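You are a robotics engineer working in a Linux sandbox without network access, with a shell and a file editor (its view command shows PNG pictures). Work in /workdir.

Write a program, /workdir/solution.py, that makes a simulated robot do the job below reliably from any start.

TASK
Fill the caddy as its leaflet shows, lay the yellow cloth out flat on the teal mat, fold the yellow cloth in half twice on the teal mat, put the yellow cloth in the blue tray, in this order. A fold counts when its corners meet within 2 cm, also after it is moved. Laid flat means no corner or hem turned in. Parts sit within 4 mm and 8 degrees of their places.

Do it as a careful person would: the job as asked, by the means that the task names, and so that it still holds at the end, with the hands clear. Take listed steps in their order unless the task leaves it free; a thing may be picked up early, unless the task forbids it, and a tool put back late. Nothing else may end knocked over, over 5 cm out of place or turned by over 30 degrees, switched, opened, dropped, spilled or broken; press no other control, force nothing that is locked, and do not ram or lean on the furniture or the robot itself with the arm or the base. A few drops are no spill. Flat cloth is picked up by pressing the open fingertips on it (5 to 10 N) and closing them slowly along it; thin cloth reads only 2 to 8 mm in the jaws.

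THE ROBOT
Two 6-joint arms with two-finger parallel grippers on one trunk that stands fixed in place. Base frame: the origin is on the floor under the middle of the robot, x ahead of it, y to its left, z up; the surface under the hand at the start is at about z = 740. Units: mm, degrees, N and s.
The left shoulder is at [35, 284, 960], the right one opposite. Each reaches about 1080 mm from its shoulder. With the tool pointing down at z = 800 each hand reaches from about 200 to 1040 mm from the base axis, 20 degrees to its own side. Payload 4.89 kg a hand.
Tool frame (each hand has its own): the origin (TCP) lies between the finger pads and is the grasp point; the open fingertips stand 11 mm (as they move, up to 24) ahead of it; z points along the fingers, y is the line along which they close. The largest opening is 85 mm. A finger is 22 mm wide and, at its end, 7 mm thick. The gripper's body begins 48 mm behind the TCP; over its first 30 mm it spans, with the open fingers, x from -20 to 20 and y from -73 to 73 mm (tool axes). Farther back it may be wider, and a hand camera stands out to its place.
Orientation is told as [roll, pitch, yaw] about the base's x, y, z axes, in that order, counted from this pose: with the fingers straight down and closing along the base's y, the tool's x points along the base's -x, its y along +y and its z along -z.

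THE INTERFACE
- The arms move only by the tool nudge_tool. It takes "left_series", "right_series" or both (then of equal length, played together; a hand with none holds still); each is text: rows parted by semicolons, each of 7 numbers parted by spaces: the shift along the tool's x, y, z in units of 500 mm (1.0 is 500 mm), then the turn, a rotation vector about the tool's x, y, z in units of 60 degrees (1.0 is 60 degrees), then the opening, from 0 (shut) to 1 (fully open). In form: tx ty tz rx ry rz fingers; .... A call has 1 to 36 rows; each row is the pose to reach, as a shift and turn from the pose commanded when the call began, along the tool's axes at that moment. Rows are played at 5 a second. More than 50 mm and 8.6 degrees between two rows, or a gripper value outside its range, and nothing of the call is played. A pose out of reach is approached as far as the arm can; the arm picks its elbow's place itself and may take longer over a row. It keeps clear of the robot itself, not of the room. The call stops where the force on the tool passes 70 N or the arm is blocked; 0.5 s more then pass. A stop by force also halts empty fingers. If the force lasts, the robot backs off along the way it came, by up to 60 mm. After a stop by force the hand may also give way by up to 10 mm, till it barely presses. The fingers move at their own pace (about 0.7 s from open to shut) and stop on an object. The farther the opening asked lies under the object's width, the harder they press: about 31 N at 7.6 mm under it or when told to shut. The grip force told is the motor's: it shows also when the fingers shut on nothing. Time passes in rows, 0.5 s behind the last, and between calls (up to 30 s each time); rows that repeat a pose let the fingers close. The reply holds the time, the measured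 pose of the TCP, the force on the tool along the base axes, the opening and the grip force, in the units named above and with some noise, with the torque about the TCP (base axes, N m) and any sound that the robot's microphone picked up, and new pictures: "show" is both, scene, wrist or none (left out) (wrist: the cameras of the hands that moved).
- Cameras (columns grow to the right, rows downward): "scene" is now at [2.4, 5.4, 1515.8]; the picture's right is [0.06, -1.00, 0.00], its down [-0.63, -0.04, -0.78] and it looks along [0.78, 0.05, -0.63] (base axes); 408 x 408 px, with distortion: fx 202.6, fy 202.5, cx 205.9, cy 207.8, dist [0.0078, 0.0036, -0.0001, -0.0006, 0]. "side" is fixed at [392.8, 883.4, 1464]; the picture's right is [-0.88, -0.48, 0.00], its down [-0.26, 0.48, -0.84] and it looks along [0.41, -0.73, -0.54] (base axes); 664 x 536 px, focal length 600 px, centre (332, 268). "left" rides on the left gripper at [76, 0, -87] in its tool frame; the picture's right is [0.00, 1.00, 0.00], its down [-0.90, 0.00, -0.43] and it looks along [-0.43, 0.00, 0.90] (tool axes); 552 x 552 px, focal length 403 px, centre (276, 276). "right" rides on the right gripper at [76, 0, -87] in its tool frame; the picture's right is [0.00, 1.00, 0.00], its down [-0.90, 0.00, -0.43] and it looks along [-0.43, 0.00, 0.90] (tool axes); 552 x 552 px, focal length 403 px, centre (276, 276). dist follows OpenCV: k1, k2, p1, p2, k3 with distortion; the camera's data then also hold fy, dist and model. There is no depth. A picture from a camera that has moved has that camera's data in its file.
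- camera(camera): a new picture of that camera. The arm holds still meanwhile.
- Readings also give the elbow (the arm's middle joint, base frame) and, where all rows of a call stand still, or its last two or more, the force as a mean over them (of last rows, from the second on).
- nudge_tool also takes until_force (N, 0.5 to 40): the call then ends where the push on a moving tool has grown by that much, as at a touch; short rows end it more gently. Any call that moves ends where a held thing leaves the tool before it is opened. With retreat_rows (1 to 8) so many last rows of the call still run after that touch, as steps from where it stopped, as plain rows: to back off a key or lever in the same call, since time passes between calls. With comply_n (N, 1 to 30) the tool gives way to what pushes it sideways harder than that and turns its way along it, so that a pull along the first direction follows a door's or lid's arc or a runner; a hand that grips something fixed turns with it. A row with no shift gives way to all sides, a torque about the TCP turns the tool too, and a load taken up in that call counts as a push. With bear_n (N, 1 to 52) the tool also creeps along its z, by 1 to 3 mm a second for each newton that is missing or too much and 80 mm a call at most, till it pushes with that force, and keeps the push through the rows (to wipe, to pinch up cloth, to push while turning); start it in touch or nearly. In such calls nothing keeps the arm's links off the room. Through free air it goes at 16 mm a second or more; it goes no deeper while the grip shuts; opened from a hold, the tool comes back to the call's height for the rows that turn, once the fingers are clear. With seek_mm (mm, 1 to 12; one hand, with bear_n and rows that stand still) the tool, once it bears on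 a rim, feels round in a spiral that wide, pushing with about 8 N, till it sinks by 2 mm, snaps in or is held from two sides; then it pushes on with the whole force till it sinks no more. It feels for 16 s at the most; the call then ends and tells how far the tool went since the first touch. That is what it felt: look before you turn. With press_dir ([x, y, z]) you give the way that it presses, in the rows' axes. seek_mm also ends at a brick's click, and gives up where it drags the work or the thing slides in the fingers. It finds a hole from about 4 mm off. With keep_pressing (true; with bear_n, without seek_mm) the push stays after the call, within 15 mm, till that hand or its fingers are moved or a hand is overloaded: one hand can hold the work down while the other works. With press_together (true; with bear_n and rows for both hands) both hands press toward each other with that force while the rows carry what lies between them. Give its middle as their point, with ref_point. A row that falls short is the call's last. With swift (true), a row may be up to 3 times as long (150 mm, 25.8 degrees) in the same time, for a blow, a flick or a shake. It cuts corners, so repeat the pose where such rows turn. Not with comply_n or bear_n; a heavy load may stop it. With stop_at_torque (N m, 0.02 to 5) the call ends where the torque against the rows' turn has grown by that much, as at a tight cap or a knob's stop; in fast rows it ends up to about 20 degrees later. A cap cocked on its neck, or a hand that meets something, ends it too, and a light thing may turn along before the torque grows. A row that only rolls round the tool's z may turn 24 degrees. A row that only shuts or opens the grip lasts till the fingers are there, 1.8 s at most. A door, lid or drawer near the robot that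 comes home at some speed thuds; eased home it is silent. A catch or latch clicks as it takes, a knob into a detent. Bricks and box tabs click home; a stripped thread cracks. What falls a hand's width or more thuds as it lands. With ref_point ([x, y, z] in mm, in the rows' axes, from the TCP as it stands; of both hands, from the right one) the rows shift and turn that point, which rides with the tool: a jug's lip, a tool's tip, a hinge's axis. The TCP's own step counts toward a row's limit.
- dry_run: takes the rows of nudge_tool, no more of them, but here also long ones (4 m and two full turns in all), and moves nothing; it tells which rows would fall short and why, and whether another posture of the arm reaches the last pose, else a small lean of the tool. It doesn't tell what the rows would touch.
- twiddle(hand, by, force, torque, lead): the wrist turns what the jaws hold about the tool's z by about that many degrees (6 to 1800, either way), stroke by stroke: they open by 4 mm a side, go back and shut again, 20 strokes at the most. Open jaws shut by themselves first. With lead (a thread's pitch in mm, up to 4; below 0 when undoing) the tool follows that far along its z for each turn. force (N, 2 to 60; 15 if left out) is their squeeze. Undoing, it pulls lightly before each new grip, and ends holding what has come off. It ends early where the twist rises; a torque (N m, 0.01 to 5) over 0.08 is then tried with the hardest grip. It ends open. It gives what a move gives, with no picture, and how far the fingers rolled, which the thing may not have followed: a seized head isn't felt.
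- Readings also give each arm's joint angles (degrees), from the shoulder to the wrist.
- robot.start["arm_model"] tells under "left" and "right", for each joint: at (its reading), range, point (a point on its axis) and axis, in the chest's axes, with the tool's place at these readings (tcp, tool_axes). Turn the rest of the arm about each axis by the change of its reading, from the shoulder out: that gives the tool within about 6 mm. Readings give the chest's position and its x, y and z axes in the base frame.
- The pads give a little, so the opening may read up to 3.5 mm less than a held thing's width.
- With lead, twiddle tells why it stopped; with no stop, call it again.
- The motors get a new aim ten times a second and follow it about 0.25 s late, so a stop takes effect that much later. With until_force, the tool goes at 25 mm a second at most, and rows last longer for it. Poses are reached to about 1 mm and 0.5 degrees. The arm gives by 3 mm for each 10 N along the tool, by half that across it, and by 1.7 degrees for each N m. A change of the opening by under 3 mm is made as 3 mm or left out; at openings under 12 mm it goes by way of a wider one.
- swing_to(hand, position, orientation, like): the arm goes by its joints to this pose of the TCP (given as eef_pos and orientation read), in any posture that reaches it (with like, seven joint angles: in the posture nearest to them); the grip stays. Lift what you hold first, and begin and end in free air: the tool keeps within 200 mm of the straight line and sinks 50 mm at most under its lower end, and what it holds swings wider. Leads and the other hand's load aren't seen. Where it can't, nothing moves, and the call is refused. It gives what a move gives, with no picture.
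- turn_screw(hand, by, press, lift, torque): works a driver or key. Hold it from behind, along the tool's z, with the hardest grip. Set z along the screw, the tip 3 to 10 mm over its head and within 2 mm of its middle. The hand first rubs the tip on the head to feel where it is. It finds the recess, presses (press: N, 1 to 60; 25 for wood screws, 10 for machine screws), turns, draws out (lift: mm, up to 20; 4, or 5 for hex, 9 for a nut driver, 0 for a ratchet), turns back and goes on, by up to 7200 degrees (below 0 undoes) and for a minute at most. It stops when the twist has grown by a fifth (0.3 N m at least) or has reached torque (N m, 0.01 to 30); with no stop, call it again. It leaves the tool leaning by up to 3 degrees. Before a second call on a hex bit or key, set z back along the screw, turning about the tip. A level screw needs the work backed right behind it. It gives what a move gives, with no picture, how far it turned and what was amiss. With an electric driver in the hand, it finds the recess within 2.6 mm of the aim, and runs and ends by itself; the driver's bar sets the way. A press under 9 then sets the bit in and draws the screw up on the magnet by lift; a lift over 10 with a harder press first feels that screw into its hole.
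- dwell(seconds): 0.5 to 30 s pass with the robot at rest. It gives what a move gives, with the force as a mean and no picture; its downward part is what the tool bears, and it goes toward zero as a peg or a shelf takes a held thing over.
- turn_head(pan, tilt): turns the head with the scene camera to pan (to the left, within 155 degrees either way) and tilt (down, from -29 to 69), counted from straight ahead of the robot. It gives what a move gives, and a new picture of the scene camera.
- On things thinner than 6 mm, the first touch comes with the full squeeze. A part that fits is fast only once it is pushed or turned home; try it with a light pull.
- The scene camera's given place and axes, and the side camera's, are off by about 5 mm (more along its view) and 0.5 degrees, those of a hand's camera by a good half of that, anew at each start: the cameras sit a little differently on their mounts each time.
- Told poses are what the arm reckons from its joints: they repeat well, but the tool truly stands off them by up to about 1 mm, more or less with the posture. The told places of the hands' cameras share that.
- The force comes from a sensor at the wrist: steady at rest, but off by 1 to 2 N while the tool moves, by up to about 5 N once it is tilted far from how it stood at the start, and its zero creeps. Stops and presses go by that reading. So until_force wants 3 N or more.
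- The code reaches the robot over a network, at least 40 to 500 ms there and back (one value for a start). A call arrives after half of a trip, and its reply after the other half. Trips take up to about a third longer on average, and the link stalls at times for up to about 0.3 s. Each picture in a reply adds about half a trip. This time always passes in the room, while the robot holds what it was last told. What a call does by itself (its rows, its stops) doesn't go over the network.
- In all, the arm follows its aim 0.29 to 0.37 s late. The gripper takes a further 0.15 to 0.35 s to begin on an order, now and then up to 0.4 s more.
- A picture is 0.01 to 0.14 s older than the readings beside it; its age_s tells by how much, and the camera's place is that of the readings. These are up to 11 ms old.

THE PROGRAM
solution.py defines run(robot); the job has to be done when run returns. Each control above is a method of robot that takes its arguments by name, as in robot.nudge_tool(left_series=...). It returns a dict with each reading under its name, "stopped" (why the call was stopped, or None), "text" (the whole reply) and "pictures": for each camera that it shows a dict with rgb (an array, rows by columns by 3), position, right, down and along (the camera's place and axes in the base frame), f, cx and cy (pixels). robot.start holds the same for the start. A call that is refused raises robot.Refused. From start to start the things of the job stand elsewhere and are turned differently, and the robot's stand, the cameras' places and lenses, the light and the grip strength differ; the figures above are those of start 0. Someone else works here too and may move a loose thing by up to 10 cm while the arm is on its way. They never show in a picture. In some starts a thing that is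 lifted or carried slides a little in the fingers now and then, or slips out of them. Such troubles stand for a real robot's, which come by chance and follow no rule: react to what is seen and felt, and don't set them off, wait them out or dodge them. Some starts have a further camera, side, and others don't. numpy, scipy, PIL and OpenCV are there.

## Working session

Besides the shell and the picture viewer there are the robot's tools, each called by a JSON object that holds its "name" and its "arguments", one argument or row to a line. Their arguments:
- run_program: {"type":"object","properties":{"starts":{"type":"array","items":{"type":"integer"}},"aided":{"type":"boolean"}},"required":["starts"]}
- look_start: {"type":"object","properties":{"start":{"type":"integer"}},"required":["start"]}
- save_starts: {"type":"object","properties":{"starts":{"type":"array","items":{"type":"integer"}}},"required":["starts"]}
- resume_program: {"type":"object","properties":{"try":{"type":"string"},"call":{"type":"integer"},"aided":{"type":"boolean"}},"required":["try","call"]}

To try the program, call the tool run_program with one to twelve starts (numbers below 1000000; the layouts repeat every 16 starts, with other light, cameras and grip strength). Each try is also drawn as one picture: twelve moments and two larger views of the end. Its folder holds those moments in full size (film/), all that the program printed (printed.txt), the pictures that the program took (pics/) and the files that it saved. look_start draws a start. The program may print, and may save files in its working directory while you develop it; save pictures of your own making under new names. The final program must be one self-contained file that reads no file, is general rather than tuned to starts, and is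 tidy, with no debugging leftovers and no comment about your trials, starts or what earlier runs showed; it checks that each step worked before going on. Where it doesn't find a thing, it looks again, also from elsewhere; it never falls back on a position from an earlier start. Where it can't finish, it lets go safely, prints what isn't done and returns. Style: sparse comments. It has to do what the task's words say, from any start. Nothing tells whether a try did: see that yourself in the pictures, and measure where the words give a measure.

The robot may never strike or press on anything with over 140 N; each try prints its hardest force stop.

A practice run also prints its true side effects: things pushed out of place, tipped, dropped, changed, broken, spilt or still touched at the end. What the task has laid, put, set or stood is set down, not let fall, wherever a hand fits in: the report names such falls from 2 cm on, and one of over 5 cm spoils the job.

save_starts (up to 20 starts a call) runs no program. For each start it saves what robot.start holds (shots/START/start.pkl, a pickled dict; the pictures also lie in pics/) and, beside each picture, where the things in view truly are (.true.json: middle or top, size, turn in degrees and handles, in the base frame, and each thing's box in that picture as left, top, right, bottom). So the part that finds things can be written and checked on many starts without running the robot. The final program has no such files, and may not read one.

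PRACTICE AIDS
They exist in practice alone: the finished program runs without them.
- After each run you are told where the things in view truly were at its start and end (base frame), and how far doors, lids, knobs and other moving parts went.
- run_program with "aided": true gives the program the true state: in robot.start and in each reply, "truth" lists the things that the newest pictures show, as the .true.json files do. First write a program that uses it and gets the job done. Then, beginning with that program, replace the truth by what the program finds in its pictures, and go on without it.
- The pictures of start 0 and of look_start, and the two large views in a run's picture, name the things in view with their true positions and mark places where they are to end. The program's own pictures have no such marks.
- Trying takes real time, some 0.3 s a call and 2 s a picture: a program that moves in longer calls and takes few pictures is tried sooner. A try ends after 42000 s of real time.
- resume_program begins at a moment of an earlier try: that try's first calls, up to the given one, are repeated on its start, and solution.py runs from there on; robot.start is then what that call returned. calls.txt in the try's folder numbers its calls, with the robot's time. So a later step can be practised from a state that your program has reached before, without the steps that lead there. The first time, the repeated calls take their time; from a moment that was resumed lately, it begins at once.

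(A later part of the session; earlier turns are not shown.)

View /workdir/out/m.png

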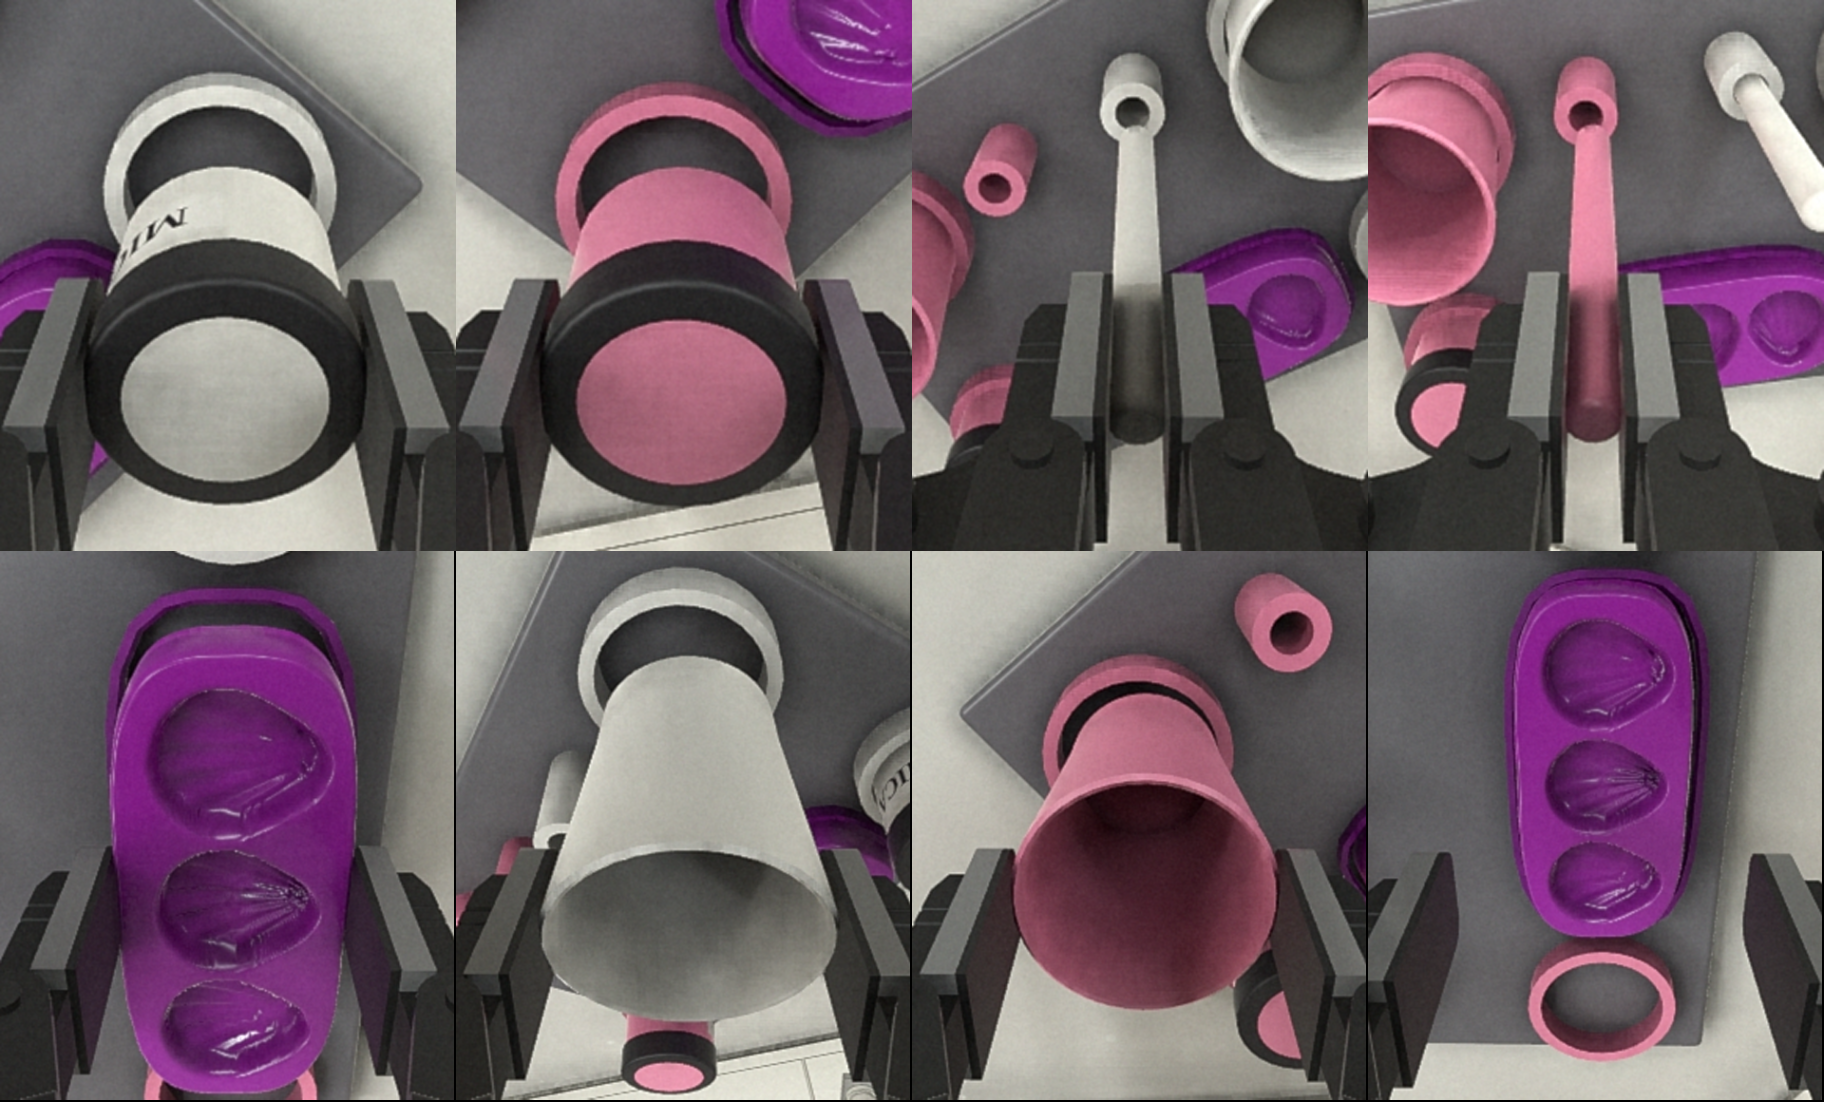

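```bash
cd /workdir; ls; wc -l src/*.py dev/*; cat src/a_base.py src/b_view.py
```

```text
__pycache__
dev
out
pics
runs
shots
solution.py
src
start0
  112 src/a_base.py
  272 src/b_view.py
  115 src/c_rig.py
  188 src/d_bench.py
  248 src/e_caddy.py
    3 dev/build.sh
   47 dev/f_common.py
   35 dev/f_data.py
    9 dev/f_fill.py
   55 dev/f_prim.py
   29 dev/f_x.py
   38 dev/meas.py
   14 dev/meas2.py
   34 dev/meas3.py
   17 dev/reach.py
    9 dev/show.py
   23 dev/t_det.py
   10 dev/tab.py
   29 dev/util.py
 1287 total
"""Fills the pouring caddy, then spreads the yellow cloth, folds it twice and lays it in the tray."""
import functools
import itertools

import cv2
import numpy as np
from scipy import ndimage
from scipy.optimize import least_squares
from scipy.spatial.transform import Rotation

UP = np.array([0.0, 0.0, 1.0])
TOOL_DOWN = np.diag([-1.0, 1.0, -1.0])
HANDS = ("left", "right")


class Trouble(Exception):
    """A step that cannot be finished."""


# ---------------------------------------------------------------- geometry

def norm(v):
    return float(np.linalg.norm(v))


def unit(v):
    return np.asarray(v, float) / max(norm(v), 1e-9)


def wrap(angle, period=360.0):
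    return (angle + period / 2) % period - period / 2


def heading(v):
    return float(np.degrees(np.arctan2(v[1], v[0])))


def toward(angle):
    return np.array([np.cos(np.radians(angle)), np.sin(np.radians(angle))])


def at(xy, z):
    return np.array([xy[0], xy[1], z], float)


def turn(axis, angle):
    return Rotation.from_rotvec(unit(axis) * np.radians(angle)).as_matrix()


def spin(angle):
    c, s = toward(angle)
    return np.array([[c, -s, 0.0], [s, c, 0.0], [0.0, 0.0, 1.0]])


def pose_of(position, yaw=0.0, lean=0.0, bank=0.0):
    """A tool pose. A positive lean points the fingers along yaw, away from the hand's camera."""
    return np.array([*position, yaw, lean, bank], float)


def axes_of(pose):
    return Rotation.from_euler("xyz", [pose[5], -pose[4], pose[3]], degrees=True).as_matrix() @ TOOL_DOWN


def shifted(pose, shift):
    return np.r_[pose[:3] + np.asarray(shift, float), pose[3:]]


def at_height(pose, z):
    return np.r_[pose[:2], z, pose[3:]]


def stand(xy, z, yaw=0.0):
    """Where a thing is: the middle of its foot, its yaw, and its tilt about the base's x and y."""
    return np.array([xy[0], xy[1], z, yaw, 0.0, 0.0], float)


def placed(points, where):
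    axes = Rotation.from_rotvec([where[4], where[5], 0.0], degrees=True).as_matrix() @ spin(where[3])
    return np.asarray(points, float) @ axes.T + where[:3]


def own_axes(points, where):
    return (np.asarray(points, float)[..., :2] - where[:2]) @ spin(where[3])[:2, :2]


def circle(radius, z, n=36, centre=(0.0, 0.0)):
    a = np.arange(n) * 2 * np.pi / n
    return np.c_[centre[0] + radius * np.cos(a), centre[1] + radius * np.sin(a), np.full(n, float(z))]


def oblong(length, width, z, n=48, power=4.0, centre=(0.0, 0.0)):
    a = (np.arange(n) + 0.5) * 2 * np.pi / n
    c, s = np.cos(a) * length ** 0.7, np.sin(a) * width ** 0.7
    k = (np.abs(2 * c / length) ** power + np.abs(2 * s / width) ** power) ** (-1 / power)
    return np.c_[centre[0] + c * k, centre[1] + s * k, np.full(n, float(z))]


def rectangle(length, width, z, n=1, margin=0.0):
    corners = np.array([[1, 1], [-1, 1], [-1, -1], [1, -1], [1, 1]]) * [length / 2, width / 2]
    shares = np.linspace(margin, 1 - margin, n, endpoint=margin > 0)[:, None]
    xy = np.vstack([a + shares * (b - a) for a, b in zip(corners, corners[1:])])
    return np.c_[xy, np.full(len(xy), float(z))]


def disc(inner, outer, z):
    return np.vstack([circle(r, z, int(2 * r) + 4) for r in np.linspace(inner, outer, int((outer - inner) / 3) + 2)])


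def sheet_of(length, width, z, n=14):
    x, y = np.meshgrid(np.linspace(-0.5, 0.5, n) * length, np.linspace(-0.5, 0.5, n) * width)
    return np.c_[x.ravel(), y.ravel(), np.full(n * n, float(z))]


# ---------------------------------------------------------------- the gripper's shape

WIDE = 85.0
CAMERA = np.array([76.0, 0.0, -87.0])
CAMERA_TILT = 25.5
CAMERA_AXES = turn([0, 1, 0], -CAMERA_TILT) @ spin(90.0)


def tip_ahead(gap):
    """How far the fingertips stand ahead of the TCP."""
    return 24.4 - 57 * (1 - np.sqrt(1 - ((gap / 2 - 5) / 58.5) ** 2))


def gripper_blocks(gap):
    """Corner points, in tool axes, of the convex pieces of the fingers and the body."""
    tip, face = tip_ahead(gap), gap / 2
    pad = [(11, face, tip), (11, face + 7, tip), (11, face, tip - 38), (11, face + 14, tip - 38)]
    link = [(14, face - 1, tip - 39), (14, face + 16, tip - 30), (19, face + 27, tip - 56),
            (19, 0.45 * face + 54, -80), (19, 5, -90)]
    body = [(20, -2, -50), (20, 30, -50), (34, -2, -84), (20, 36, -84)]
    return [np.array([(x * sx, y * sy, z) for x, y, z in piece for sx in (-1, 1)], float)
            for piece in (pad, link, body) for sy in (-1, 1)]


# ---------------------------------------------------------------- pictures

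HUES = {"teal": (178, 18, 0.35), "blue": (215, 16, 0.4), "purple": (296, 22, 0.4),
        "pink": (344, 18, 0.22), "wood": (31, 13, 0.38), "yellow": (50, 13, 0.45)}


def ramp(value, low, high):
    return np.clip((value - low) / (high - low), 0.0, 1.0)


def white_gains(picture):
    """Gains that turn the table top a neutral light grey."""
    pixels = np.asarray(picture["rgb"], float).reshape(-1, 3)
    plain = pixels[(np.ptp(pixels, axis=1) < 0.2 * pixels.max(1)) & (pixels.max(1) > 125)]
    return 200.0 / np.median(plain, 0) if len(plain) > 500 else np.ones(3)


class View:
    """A picture with its camera. mount corrects the told place: a turn in degrees, then a shift."""

    def __init__(self, picture, gains=(1, 1, 1), mount=None, gap=None):
        self.rgb = np.asarray(picture["rgb"], np.float32) * np.asarray(gains, np.float32)
        u, _, v = np.linalg.svd(np.column_stack([picture[k] for k in ("right", "down", "along")]))
        self.told_axes, self.told_place = u @ v, np.array(picture["position"], float)
        self.focal = np.array([picture["f"], picture.get("fy", picture["f"])])
        self.centre = np.array([picture["cx"], picture["cy"]]) - 0.5
        self.remount(np.zeros(6) if mount is None else mount)
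        self.smooth = cv2.GaussianBlur(self.rgb, (0, 0), 0.8)
        self.clear = np.ones(self.rgb.shape[:2], np.float32)
        self.maps = {}
        if gap is not None:
            for block in gripper_blocks(gap):
                pixels = self.project((block - CAMERA) @ CAMERA_AXES @ self.told_axes.T + self.told_place)
                cv2.fillConvexPoly(self.clear, cv2.convexHull(pixels.astype(np.int32)), 0)
            self.clear = cv2.erode(self.clear, np.ones((25, 25) if mount is None else (9, 9)))

    def remount(self, mount):
        self.place = self.told_place + self.told_axes @ mount[3:]
        self.axes = self.told_axes @ Rotation.from_rotvec(mount[:3], degrees=True).as_matrix()

    def project(self, points):
        local = (np.asarray(points, float) - self.place) @ self.axes
        return local[..., :2] / np.maximum(local[..., 2:], 1.0) * self.focal + self.centre

    def rays(self, pixels):
        flat = (np.asarray(pixels, float) - self.centre) / self.focal
        return np.concatenate([flat, np.ones_like(flat[..., :1])], -1) @ self.axes.T

    def on_plane(self, pixels, z):
        rays = self.rays(pixels)
        return self.place + rays * (z - self.place[2]) / np.minimum(rays[..., 2:], -1e-3)

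    def sample(self, image, pixels):
        grid = np.clip(np.asarray(pixels, np.float32), -1e4, 1e4)
        if grid.ndim == 2:
            return self.sample(image, grid[None])[0]
        return cv2.remap(image, grid, None, cv2.INTER_LINEAR)

    def colour(self, name):
        """How much each pixel is of this colour, from 0 to 1."""
        if not self.maps:
            hue, saturation, value = cv2.split(cv2.cvtColor(self.smooth / 255, cv2.COLOR_RGB2HSV))
            for key, (middle, width, least) in HUES.items():
                self.maps[key] = (ramp(np.abs(wrap(hue - middle)), width + 4, width - 4)
                                  * ramp(saturation, least - 0.06, least + 0.06) * ramp(value, 0.1, 0.18))
            plain = ramp(saturation, 0.26, 0.18)
            self.maps["white"] = plain * ramp(value, 0.52, 0.64)
            self.maps["pale"] = ramp(saturation, 0.34, 0.22) * ramp(value, 0.2, 0.3)
            self.maps["grey"] = plain * ramp(value, 0.6, 0.5)
            self.maps["shade"] = self.maps["pale"] * ramp(value, 0.72, 0.55)
            self.maps["black"] = ramp(value, 0.36, 0.27) * ramp(saturation, 0.6, 0.4)
            slope = np.hypot(*np.gradient(cv2.GaussianBlur(self.smooth[..., :2].mean(2), (0, 0), 0.8)))
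            self.maps["edge"] = ramp(cv2.dilate(slope, np.ones((3, 3))), 1.5, 6.0)
        return self.maps[name]

    def shows(self, name, points):
        """The mean of a colour over those of the points that are in sight, and their share."""
        pixels = self.project(points)
        seen = self.sample(self.clear, pixels) > 0.9
        return float(self.sample(self.colour(name), pixels)[seen].mean()) if seen.any() else 0.0, seen.mean()


# ---------------------------------------------------------------- fitting known shapes

X, Y, Z, YAW, TILT_X, TILT_Y = np.eye(6)


def outline(points, change, foot=None):
    """An edge, anticlockwise from above, with the colour change to its outer side and the foot of its wall."""
    along = np.roll(points, -1, 0) - np.roll(points, 1, 0)
    along /= np.linalg.norm(along, axis=1, keepdims=True)
    return np.hstack([points, points if foot is None else foot, along, np.tile(unit(change), (len(points), 1))])


class Shape:
    """A thing's looks: patches (colour, weight, points at one height) to find it by, outlines to measure it by."""

    def __init__(self, patches, outlines, period=None, cell=2.0):
        self.patches, self.cell = patches, cell
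        self.top, self.foot, self.along, self.change = np.hsplit(np.vstack(outlines), 4)
        self.yaws = np.arange(0.0, period, 5.0) if period else [0.0]
        self.free = [X, Y, YAW] if period else [X, Y]

    def candidates(self, views, centre, span, allowed=None, count=3):
        """The places where the patches match best, each with a score of up to 1."""
        cell = self.cell
        margin = int(max(np.linalg.norm(p[:, :2], axis=1).max() for _, _, p in self.patches) / cell) + 2
        steps = np.arange(-int(span / cell) - margin, int(span / cell) + margin + 1) * cell
        ground = np.stack(np.meshgrid(centre[0] + steps, centre[1] + steps), -1)
        layers = []
        for name, weight, points in self.patches:
            places = np.dstack([ground, np.full(ground.shape[:2], centre[2] + points[0, 2])])
            pixels = [view.project(places) for view in views]
            total = sum(v.sample(v.colour(name) * v.clear, p) for v, p in zip(views, pixels))
            seen = sum(v.sample(v.clear, p) for v, p in zip(views, pixels))
            layers.append((weight * (total + 0.003) / (seen + 0.01)).astype(np.float32))
        ground = ground[margin:-margin, margin:-margin]
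        best, best_yaw = np.full(ground.shape[:2], -9.0), np.zeros(ground.shape[:2])
        for yaw in self.yaws:
            score = 0.0
            for layer, (_, _, points) in zip(layers, self.patches):
                kernel = np.zeros((2 * margin + 1,) * 2, np.float32)
                spots = np.rint((points @ spin(yaw).T)[:, :2] / cell).astype(int) + margin
                np.add.at(kernel, (spots[:, 1], spots[:, 0]), 1 / len(spots))
                score = score + cv2.matchTemplate(layer, kernel, cv2.TM_CCORR)
            best_yaw[score > best] = yaw
            best = np.maximum(best, score)
        if allowed is not None:
            best[~allowed(ground)] = -9.0
        for _ in range(count):
            k = np.unravel_index(np.argmax(best), best.shape)
            yield stand(ground[k], centre[2], best_yaw[k]), best[k] / sum(w for _, w, _ in self.patches if w > 0)
            best[np.linalg.norm(ground - ground[k], axis=2) < 6 * cell] = -9.0

    def measure(self, view, where, reach):
        """Finds each outline point's edge in the picture, at most reach pixels from where it is expected."""
        top = view.project(placed(self.top, where))
        along = view.project(placed(self.top + self.along, where)) - top
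        normals = along[:, ::-1] * [-1, 1] / np.maximum(np.linalg.norm(along, axis=1, keepdims=True), 1e-6)
        wall_seen = ((view.project(placed(self.foot, where)) - top) * normals).sum(1) > 0
        points = np.where(wall_seen[:, None], self.foot, self.top)
        pixels = view.project(placed(points, where))
        steps = np.arange(-reach - 1, reach + 1.1, 0.5)
        lines = pixels[:, None] + steps[:, None] * normals[:, None]
        colours = view.sample(view.smooth, lines)
        rise = colours[:, 2:] - colours[:, :-2]
        slope = np.where(self.change.any(1)[:, None], np.einsum("nkc,nc->nk", rise, self.change),
                         np.linalg.norm(rise, axis=2))
        peaks = (slope[:, 1:-1] >= slope[:, :-2]) & (slope[:, 1:-1] > slope[:, 2:])
        k = np.argmax(slope[:, 1:-1] * peaks * (1 - 0.5 * (steps[2:-2] / reach) ** 2), 1) + 1
        n = np.arange(len(k))
        before, peak, after = slope[n, k - 1], slope[n, k], slope[n, k + 1]
        offset = steps[k + 1] + 0.25 * np.clip((before - after) / np.minimum(before - 2 * peak + after, -1e-6), -1, 1)
        seen = view.sample(view.clear, lines).min(1) > 0.9
        weights = seen * peaks[n, k - 1] * ramp(peak, 3.0, 25.0)
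        return points, pixels + offset[:, None] * normals, normals, weights, seen, offset

    @staticmethod
    def errors(view, where, measured):
        points, spots, normals, weights = measured[:4]
        return ((view.project(placed(points, where)) - spots) * normals).sum(1) * np.sqrt(weights)

    def support(self, view, where):
        """The share of the outline in sight that lies on a clear edge, and the share that is in sight."""
        weights, seen, offset = self.measure(view, where, 3)[3:]
        return float(((np.abs(offset) < 1.5) & (weights > 0.1)).sum() / max(seen.sum(), 1)), float(seen.mean())

    def fit(self, views, where, free=None, reaches=(9, 5, 3, 2)):
        free = np.array(self.free if free is None else free)
        for reach in reaches:
            measured = [self.measure(view, where, reach) for view in views]

            def errors(step):
                return np.concatenate([self.errors(v, where + step @ free, m) for v, m in zip(views, measured)]
                                      + [0.05 * step])

            where = where + least_squares(errors, np.zeros(len(free)), loss="cauchy", f_scale=reach / 4).x @ free
        return where

    def calibrate(self, views, where, height_doubt):
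        """How a hand's camera sits on its mount, from several views of this thing; also where the thing is."""
        doubt = np.array([0.4, 0.4, 0.4, 3.0, 3.0, 3.0, height_doubt])
        measured = [self.measure(v, self.fit([v], where, [X, Y, Z, YAW], (14, 9, 5, 3)), 3) for v in views]

        def errors(x):
            for view in views:
                view.remount(x[:6])
            own = [self.errors(view, stand(x[6:8], x[8], x[9]), m) for view, m in zip(views, measured)]
            return np.concatenate(own + [2.0 * np.r_[x[:6], x[8] - where[2]] / doubt])

        x = least_squares(errors, np.r_[np.zeros(6), where[:4]], loss="soft_l1", f_scale=1.5).x
        errors(x)
        return x[:6], stand(x[6:8], x[8], x[9])


# ---------------------------------------------------------------- the things of the job

DARKER, LIGHTER, ANY = (-1, -1, -1), (1, 1, 1), (0, 0, 0)
MAT_SIDE, MAT_HEIGHT, TRAY_SIDE, TRAY_FLOOR, TRAY_RIM, CADDY_FLOOR = 380.0, 2.0, 220.0, 4.0, 22.0, 12.0
SIDES = {"pink": -1, "white": 1}
RINGS = {"pot": (86.0, -47.0, 20.5, 24.9, 21.0), "cup": (78.0, 42.0, 23.3, 27.7, 24.0), "rod": (24.0, 50.0, 4.9, 9.3, 44.0)}
MOULD_SEAT = (0.0, -47.0)


def ring_points(colour):
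    return np.vstack([circle((inner + outer) / 2, 22, 30, (SIDES[colour] * x, y))
                      for x, y, inner, outer, _ in (RINGS["pot"], RINGS["cup"])])


def well(x):
    a = np.arange(30) * 2 * np.pi / 30
    return np.c_[x + 13.0 * np.cos(a) * (1 + 0.19 * np.sin(a)), 16.0 * np.sin(a) - 0.5, np.full(30, 16.0)]


def pot_shape(colour):
    return Shape([(colour, 1.0, disc(0, 13, 41)), ("black", 1.0, disc(17, 19, 41)), ("black", -1.0, disc(0, 13, 41))],
                 [outline(circle(15.1, 41, 48), DARKER)])


def cup_shape(colour):
    inside = [("pink", 2.0, disc(0, 25, 62)), ("pink", -0.5, disc(32, 35, 62))] if colour == "pink" else [
        ("pale", 1.0, disc(0, 25, 62)), ("shade", 0.5, disc(0, 22, 62)), ("black", -1.0, disc(10, 25, 62)),
        ("shade", -0.3, disc(32, 35, 62))]
    return Shape(inside + [("edge", 1.0, circle(27, 62, 60)), ("edge", -0.4, circle(20, 62, 40))],
                 [outline(circle(27.8, 62, 64), ANY, circle(22.0, 0.5, 64)),
                  outline(circle(26.2, 62, 64), LIGHTER)])


MAT = Shape([("teal", 1.0, sheet_of(360, 360, 0)), ("teal", 1.0, rectangle(366, 366, 0, 30)),
             ("teal", -1.0, rectangle(396, 396, 0, 30))],
            [outline(rectangle(MAT_SIDE, MAT_SIDE, MAT_HEIGHT, 40, 0.02), (1, 0.3, 0.3))], period=90, cell=5.0)
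TRAY = Shape([("blue", 1.0, sheet_of(200, 200, TRAY_RIM)), ("blue", 1.0, rectangle(208, 208, TRAY_RIM, 20)),
              ("blue", -1.0, rectangle(244, 244, TRAY_RIM, 20))],
             [outline(rectangle(TRAY_SIDE, TRAY_SIDE, TRAY_RIM - 1, 20, 0.1), (1, 0.3, -0.8),
                      rectangle(TRAY_SIDE - 2, TRAY_SIDE - 2, 1, 20, 0.1))], period=90, cell=4.0)
CADDY = Shape([("grey", 1.0, rectangle(218, 158, CADDY_FLOOR, 20)), ("grey", 1.0, sheet_of(200, 20, CADDY_FLOOR)),
               ("grey", -1.0, rectangle(250, 190, CADDY_FLOOR, 20)), ("pink", 1.0, ring_points("pink")),
               ("white", 0.5, ring_points("white")), ("purple", 1.0, oblong(109, 53, 14, centre=MOULD_SEAT))],
              [outline(circle(r, z, 36 if r > 10 else 16, (side * x, y)), change) for side in (-1, 1)
               for x, y, inner, outer, z in RINGS.values() for r, change in ((inner, LIGHTER), (outer, DARKER))],
              period=360, cell=2.5)
BLOCK = Shape([("wood", 1.0, sheet_of(92, 42, 35)), ("wood", -0.7, rectangle(116, 66, 35, 14))],
              [outline(rectangle(100, 50, 35, 20, 0.06), (0, 0.5, 1), rectangle(100, 50, 0, 20, 0.06))], period=180)
MOULD = Shape([("purple", 1.0, sheet_of(90, 36, 16)), ("purple", -0.7, oblong(116, 61, 16))],
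              [outline(oblong(100.5, 45.2, 16, 72), (-1, 1, -0.2), oblong(102, 47, 1, 72))], period=180)
WELLS = Shape([], [outline(well(x), (1, 0, 1)) for x in (-31, 0, 31)])
```

```bash
cd /workdir; cat src/c_rig.py src/d_bench.py
```

```text
# ---------------------------------------------------------------- arms

class Arm:
    """Closed-form reach of one arm, from the model that the robot gives."""

    def __init__(self, start, hand):
        model = start["arm_model"][hand]
        p = np.array(model["point"], float)
        across = np.array(model["axis"][1], float)
        self.base = p[0] + start["chest position"]
        self.length = sum(norm(v - across * (v @ across)) for v in (p[3] - p[1], p[4] - p[3]))
        self.offset = float((p[5] - p[0]) @ across)
        self.wrist = abs(float((p[6] - p[5]) @ model["axis"][5]))
        self.tool = abs(float((model["tcp"] - p[5]) @ model["axis"][6]))

    def bearing(self, position):
        w = np.asarray(position[:2]) - self.base[:2]
        return heading(w) - np.degrees(np.arcsin(np.clip(self.offset / max(norm(w), 1.0), -1, 1)))

    def solve(self, pose):
        """The arm's spare length, and the wrist's roll, at this pose."""
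        axes = axes_of(pose)
        centre = pose[:3] - self.tool * axes[:, 2]
        out = at(toward(self.bearing(centre)), 0.0)
        across = np.cross(UP, out)
        link = unit(np.cross(axes[:, 2], across))
        joint = centre - self.base - self.wrist * link
        roll = np.degrees(np.arctan2(np.cross(link, axes[:, 0]) @ axes[:, 2], -link @ axes[:, 0]))
        return self.length - np.hypot(joint @ out, joint[2]), roll

    def reaches(self, *poses, spare=6.0):
        return all(left >= spare and abs(roll) <= 166 for left, roll in map(self.solve, poses))

    def unwound(self, pose):
        """The same pose, its yaw counted so that going straight to it stays in the wrist's range."""
        bearing = self.bearing(pose[:3] - self.tool * axes_of(pose)[:, 2])
        roll = self.solve(pose)[1]
        return np.r_[pose[:3], bearing + roll + wrap(pose[3] - bearing - roll), pose[4:]]


class Rig:
    """Moves the hands through poses given in the base frame."""

    def __init__(self, robot):
        self.robot = robot
        self.reply = robot.start
        self.arms = {hand: Arm(robot.start, hand) for hand in HANDS}
        self.gaps = {hand: min(WIDE, self.gap(hand)) for hand in HANDS}
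        self.mounts = {}
        self.gains = {name: white_gains(picture) for name, picture in robot.start["pictures"].items()}

    def pose(self, hand):
        roll, pitch, yaw = self.reply[hand + "_orientation"]
        return self.arms[hand].unwound(pose_of(self.reply[hand + "_eef_pos"], yaw, -pitch, roll))

    def gap(self, hand):
        return float(self.reply[hand + "_finger_gap"])

    def force(self, hand):
        return np.array(self.reply[hand + "_wrist_force"], float)

    def play(self, rows, **options):
        """Plays rows of (pose, gap) for one hand or both; returns why the robot stopped, if it did."""
        total, done = len(next(iter(rows.values()))), 0
        while done < total:
            origin = {hand: self.pose(hand) for hand in rows}
            count = min(36, total - done)
            while count > 1 and any(norm(r[done + count - 1][0][3:] - origin[h][3:]) > 165 for h, r in rows.items()):
                count -= 1
            series = {}
            for hand, own in rows.items():
                axes = axes_of(origin[hand])
                lines = []
                for pose, gap in own[done:done + count]:
                    shift = axes.T @ (pose[:3] - origin[hand][:3]) / 500
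                    rotation = Rotation.from_matrix(axes.T @ axes_of(pose)).as_rotvec(degrees=True) / 60
                    lines.append(" ".join(f"{v:.5f}" for v in (*shift, *rotation, np.clip(gap / WIDE, 0, 1))))
                    self.gaps[hand] = gap
                series[hand + "_series"] = ";".join(lines)
            self.reply = self.robot.nudge_tool(**series, **options)
            done += count
            if self.reply["stopped"]:
                return self.reply["stopped"]
            if done < total and any(norm(self.pose(h)[:3] - r[done - 1][0][:3]) > 8 for h, r in rows.items()):
                return "fell short"
        return None

    def move(self, paths, step=36.0, gaps=None, settle=1, **options):
        """Moves through the poses of each hand's path, leg by leg, the hands keeping time."""
        here = {hand: self.pose(hand) for hand in paths}
        rows = {hand: [] for hand in paths}
        gaps = {**self.gaps, **(gaps or {})}
        for leg in zip(*paths.values()):
            goal = {hand: self.arms[hand].unwound(pose) for hand, pose in zip(paths, leg)}
            n = int(max(max(norm(goal[h][:3] - here[h][:3]) / step,
                            np.abs(goal[h][3:] - here[h][3:]).sum() / 7.5) for h in paths)) + 1
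            for hand in paths:
                rows[hand] += [(p, gaps[hand]) for p in np.linspace(here[hand], goal[hand], n + 1)[1:]]
            here = goal
        return self.play({hand: r + r[-1:] * settle for hand, r in rows.items()}, **options)

    def go(self, hand, *poses, gap=None, **options):
        return self.move({hand: poses}, gaps=None if gap is None else {hand: gap}, **options)

    def grip(self, gaps, rows=3, **options):
        """Takes the fingers evenly to these openings while the hands stand still."""
        return self.play({hand: [(self.pose(hand), g) for g in np.r_[np.linspace(self.gaps[hand], gap, rows + 1)[1:], gap]]
                          for hand, gap in gaps.items()}, **options)

    def view(self, camera, picture=None):
        picture = picture or self.robot.camera(camera=camera)["pictures"][camera]
        gains = self.gains[camera] if camera in self.gains else white_gains(picture)
        return View(picture, gains, self.mounts.get(camera), self.gap(camera) if camera in HANDS else None)


# ---------------------------------------------------------------- the work bench

@functools.lru_cache(maxsize=None)
def hand_balls(gap):
    """Balls (x, y, z, radius) in tool axes that cover the hand and its camera."""
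    points = np.vstack([(a + b) / 2 for block in gripper_blocks(gap)[:4]
                        for a, b in itertools.combinations_with_replacement(block, 2)])
    points = np.unique(np.rint(points), axis=0)
    return np.vstack([np.c_[points, np.zeros(len(points))], [0, 0, -95, 45], [0, 0, -160, 48],
                      [*(CAMERA + [5, 0, -15]), 32], [45, 0, -115, 22], [-50, 0, -125, 30]])


def eye_pose(target, distance, yaw, lean, above=6.0):
    """The tool pose whose camera sees the target at this distance, some degrees above the picture's middle."""
    axes = axes_of(pose_of((0, 0, 0), yaw, lean))
    along = axes @ turn([0, 1, 0], above - CAMERA_TILT) @ UP
    return pose_of(target - distance * along - axes @ CAMERA, yaw, lean)


class Bench:
    """What is known of the table, and how to get about over it."""

    def __init__(self, robot):
        self.rig = Rig(robot)
        self.table = 740.0
        self.mat = self.caddy = self.block = self.tray = None
        self.parts = [Part("mould", "purple")] + [Part(kind, colour) for kind in RINGS for colour in ("white", "pink")]
        self.heap = None

    def on_mat(self, x, y, z=0.0):
        return placed([x, y, z], self.mat)

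    def ground(self, xy):
        return self.table + MAT_HEIGHT * (np.abs(own_axes(xy, self.mat)).max() < MAT_SIDE / 2 + 12)

    def columns(self, skip=None):
        """What stands in the way, as upright cylinders (x, y, top, radius)."""
        found = [np.c_[placed(part.columns[:, :3], part.where), part.columns[:, 3]]
                 for part in self.parts if part.where is not None and part is not skip]
        if self.caddy is not None:
            rings = np.array([(side * x, y, z, r) for x, y, _, r, z in RINGS.values() for side in (-1, 1)])
            found.append(np.c_[placed(rings[:, :3], self.caddy), rings[:, 3]])
            found.append(np.c_[placed(sheet_of(170, 110, CADDY_FLOOR + 4, 4), self.caddy), np.full(16, 38)])
        if self.block is not None:
            found.append(np.c_[placed([(x, 0, 35) for x in (-28, 0, 28)], self.block), np.full(3, 32)])
        if self.tray is not None:
            found.append(np.c_[placed(rectangle(212, 212, TRAY_RIM, 14), self.tray), np.full(56, 8)])
        return np.vstack(found + [[0, 0, 0, 0]])

    def clearance(self, poses, gap, skip=None, load=None):
        """The least room, at each pose, between the hand with its load and what stands on the table."""
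        balls = hand_balls(round(gap))
        if load is not None:
            balls = np.vstack([balls, np.c_[load, np.zeros(len(load))]])
        columns, room = self.columns(skip), []
        for pose in poses:
            points = balls[:, :3] @ axes_of(pose).T + pose[:3]
            near = columns[(np.linalg.norm(columns[:, :2] - pose[:2], axis=1) < 260) | (columns[:, 3] == 0)]
            beside = np.linalg.norm(points[:, None, :2] - near[:, :2], axis=2) - near[:, 3]
            free = np.maximum(beside, points[:, None, 2] - near[:, 2]).min(1)
            if self.mat is not None:
                # The leaflet leans back behind the mat.
                ahead = own_axes(points, self.mat)[:, 0] - MAT_SIDE / 2 - 45
                free = np.minimum(free, 0.9 * (0.45 * (points[:, 2] - self.table) - ahead))
            room.append((free - balls[:, 3]).min())
        return np.array(room)

    def drawn_in(self, hand, pose, by):
        return shifted(pose, at(-by * unit(pose[:2] - self.rig.arms[hand].base[:2]), 0))

    def route(self, hand, goal, gap, skip=None, load=None):
        """The lowest of a few simple ways to the goal that stays in reach and clear of things."""
        arm = self.rig.arms[hand]
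        start, goal = self.rig.pose(hand), arm.unwound(goal)
        need = min(14.0, self.clearance([start, goal], gap, skip, load).min() - 2)
        spare = min(4.0, arm.solve(start)[0] - 1)
        across = at(unit(spin(90)[:2, :2] @ (goal - start)[:2]), 0)
        lowest = min(start[2], goal[2])
        for z in [0.0, *np.arange(lowest + 20, max(lowest + 200, self.table + 300), 20)]:
            for inward, aside in ((0, 0), (60, 0), (0, 70), (0, -70), (130, 0), (220, 0)):
                ends = [at_height(p, max(p[2], z)) for p in (start, goal)]
                ends = [p if arm.reaches(p, spare=spare) else self.drawn_in(hand, p, 8 - arm.solve(p)[0]) for p in ends]
                vias = [shifted(self.drawn_in(hand, ends[0] + share * (ends[1] - ends[0]), inward), aside * across)
                        for share in (0.25, 0.75) if inward or aside]
                path = [start, ends[0], *vias, ends[1], goal]
                path = [b for a, b in zip(path, path[1:]) if norm(b - a) > 1e-6] or [goal]
                steps = [p for a, b in zip([start] + path, path) for p in np.linspace(a, b, int(norm(b - a) / 12) + 2)]
                if arm.reaches(*steps, spare=spare) and all(
                        self.clearance([p], gap, skip, load)[0] >= need for p in steps):
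                    return path
        raise Trouble(f"no free way for the {hand} hand")

    def travel(self, hand, goal, gap=None, skip=None, load=None, **options):
        gap = self.rig.gaps[hand] if gap is None else gap
        path = self.route(hand, goal, max(gap, self.rig.gap(hand)), skip, load)
        return self.rig.go(hand, *path, gap=gap, **options)

    def park(self, hand):
        """Takes a hand out of the other's way and out of the pictures."""
        arm = self.rig.arms[hand]
        side = np.sign(arm.base[1])
        y = side * np.clip(side * self.mat[1] + 420, 380, 620)
        goal = pose_of((540, y, self.table + 280), arm.bearing((540, y)))
        if norm(self.rig.pose(hand)[:3] - goal[:3]) > 30:
            self.travel(hand, goal, WIDE)

    def look(self, hand, xy, distance=330.0, roll=0.0, lean=0.0):
        """A picture of a place on the table, from as nearly this side and distance as the arm allows."""
        arm = self.rig.arms[hand]
        target, yaw = at(xy, self.table + 15), arm.bearing(xy) + roll
        tilts = [lean + more * np.sign(np.cos(np.radians(roll))) for more in (0, 7, 14, 21)]
        poses = [eye_pose(target, distance, yaw, tilt) for tilt in tilts]
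        poses = [at_height(pose, max(pose[2], self.table + 150)) for pose in poses]
        pose = next((p for p in poses if arm.reaches(p, spare=15)), poses[-1])
        while not arm.reaches(pose, spare=15) and norm(pose[:2] - arm.base[:2]) > 400:
            pose = self.drawn_in(hand, pose, 10)
        self.travel(hand, pose, WIDE, settle=2)
        return self.rig.view(hand)

    def spot(self, shape, views, xy, span, least, allowed=None, z=None):
        """Where the pictures show this shape within span of xy, or None."""
        best = (0.0, None)
        for view in views:
            for where, score in shape.candidates([view], at(xy, self.table if z is None else z), span, allowed):
                if score >= least:
                    where = shape.fit([view], where, reaches=(12, 7, 4, 2))
                    support, seen = shape.support(view, where)
                    if support > 0.55 and seen > 0.45 and score * support * seen > best[0]:
                        best = (score * support * seen, where)
        return best[1]

    def search(self, name, finder, first):
        """Looks here and there over the table till the finder has its thing."""
        places = [(x, y) for y in (0, 220, 420, -220, -420, 620) for x in (-90, 90)]
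        places = [self.on_mat(x, y)[:2] for x, y in places]
        for k, xy in enumerate([first, first] + sorted(places, key=lambda p: norm(p - first))):
            hand = max(HANDS, key=lambda h: 250 * (h == "left") - norm(xy - self.rig.arms[h].base[:2]))
            self.park(other(hand))
            found = finder(self.look(hand, xy, 340, roll=(0, 70, -40)[min(k, 2)]), xy)
            if found is not None:
                return found
        raise Trouble(f"the {name} is nowhere to be seen")

    def find_mat(self):
        rig = self.rig
        views = [rig.view(name, picture) for name, picture in rig.robot.start["pictures"].items() if name != "side"]
        for pan in (0, 30, -30, None):
            where, score = next(MAT.candidates(views, np.array([800.0, 0.0, self.table]), 600))
            if score > 0.5:
                self.mat = stand(where, self.table, wrap(where[3], 90))
                return
            if pan is not None:
                views = [rig.view("scene", rig.robot.turn_head(pan=pan, tilt=42)["pictures"]["scene"])]
        raise Trouble("the teal mat is nowhere to be seen")

    def find_caddy(self):
        first = self.on_mat(50, 380)[:2] if self.caddy is None else self.caddy[:2]
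        self.caddy = self.search("caddy", lambda view, xy: self.spot(CADDY, [view], xy, 200, 0.5), first)

    def survey(self):
        """Finds the fixtures and measures how the hands' cameras sit."""
        rig = self.rig
        self.find_mat()
        for _ in range(3):
            self.find_caddy()
            views = [self.look("left", self.caddy[:2], *how)
                     for how in ((225, 0, 0), (250, -75, -10), (270, -150, -20), (260, 110, -15))]
            mount, caddy = CADDY.calibrate(views, self.caddy, 1.0)
            if min(CADDY.support(view, caddy)[0] for view in views) > 0.8:
                break
        else:
            raise Trouble("the pictures of the caddy do not agree")
        rig.mounts["left"], self.caddy, self.table = mount, caddy, caddy[2]
        self.park("left")
        self.mat[2] = self.table
        views = [self.look("right", self.on_mat(x, y)[:2], *how) for x, y, *how in
                 ((-20, -20, 400, 0, 0), (-110, -110, 230, -100, -15), (-20, -40, 380, 150, -20), (-100, -110, 240, 60, -15))]
        self.mat = MAT.fit(views[:1], self.mat, reaches=(30, 14, 7, 3))
        rig.mounts["right"], mat = MAT.calibrate(views, self.mat, 0.1)
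        self.mat = stand(mat, self.table, mat[3])
        self.tray = self.spot(TRAY, views, self.mat[:2], 450, 0.6)
        return views


def other(hand):
    return HANDS[1 - HANDS.index(hand)]
```

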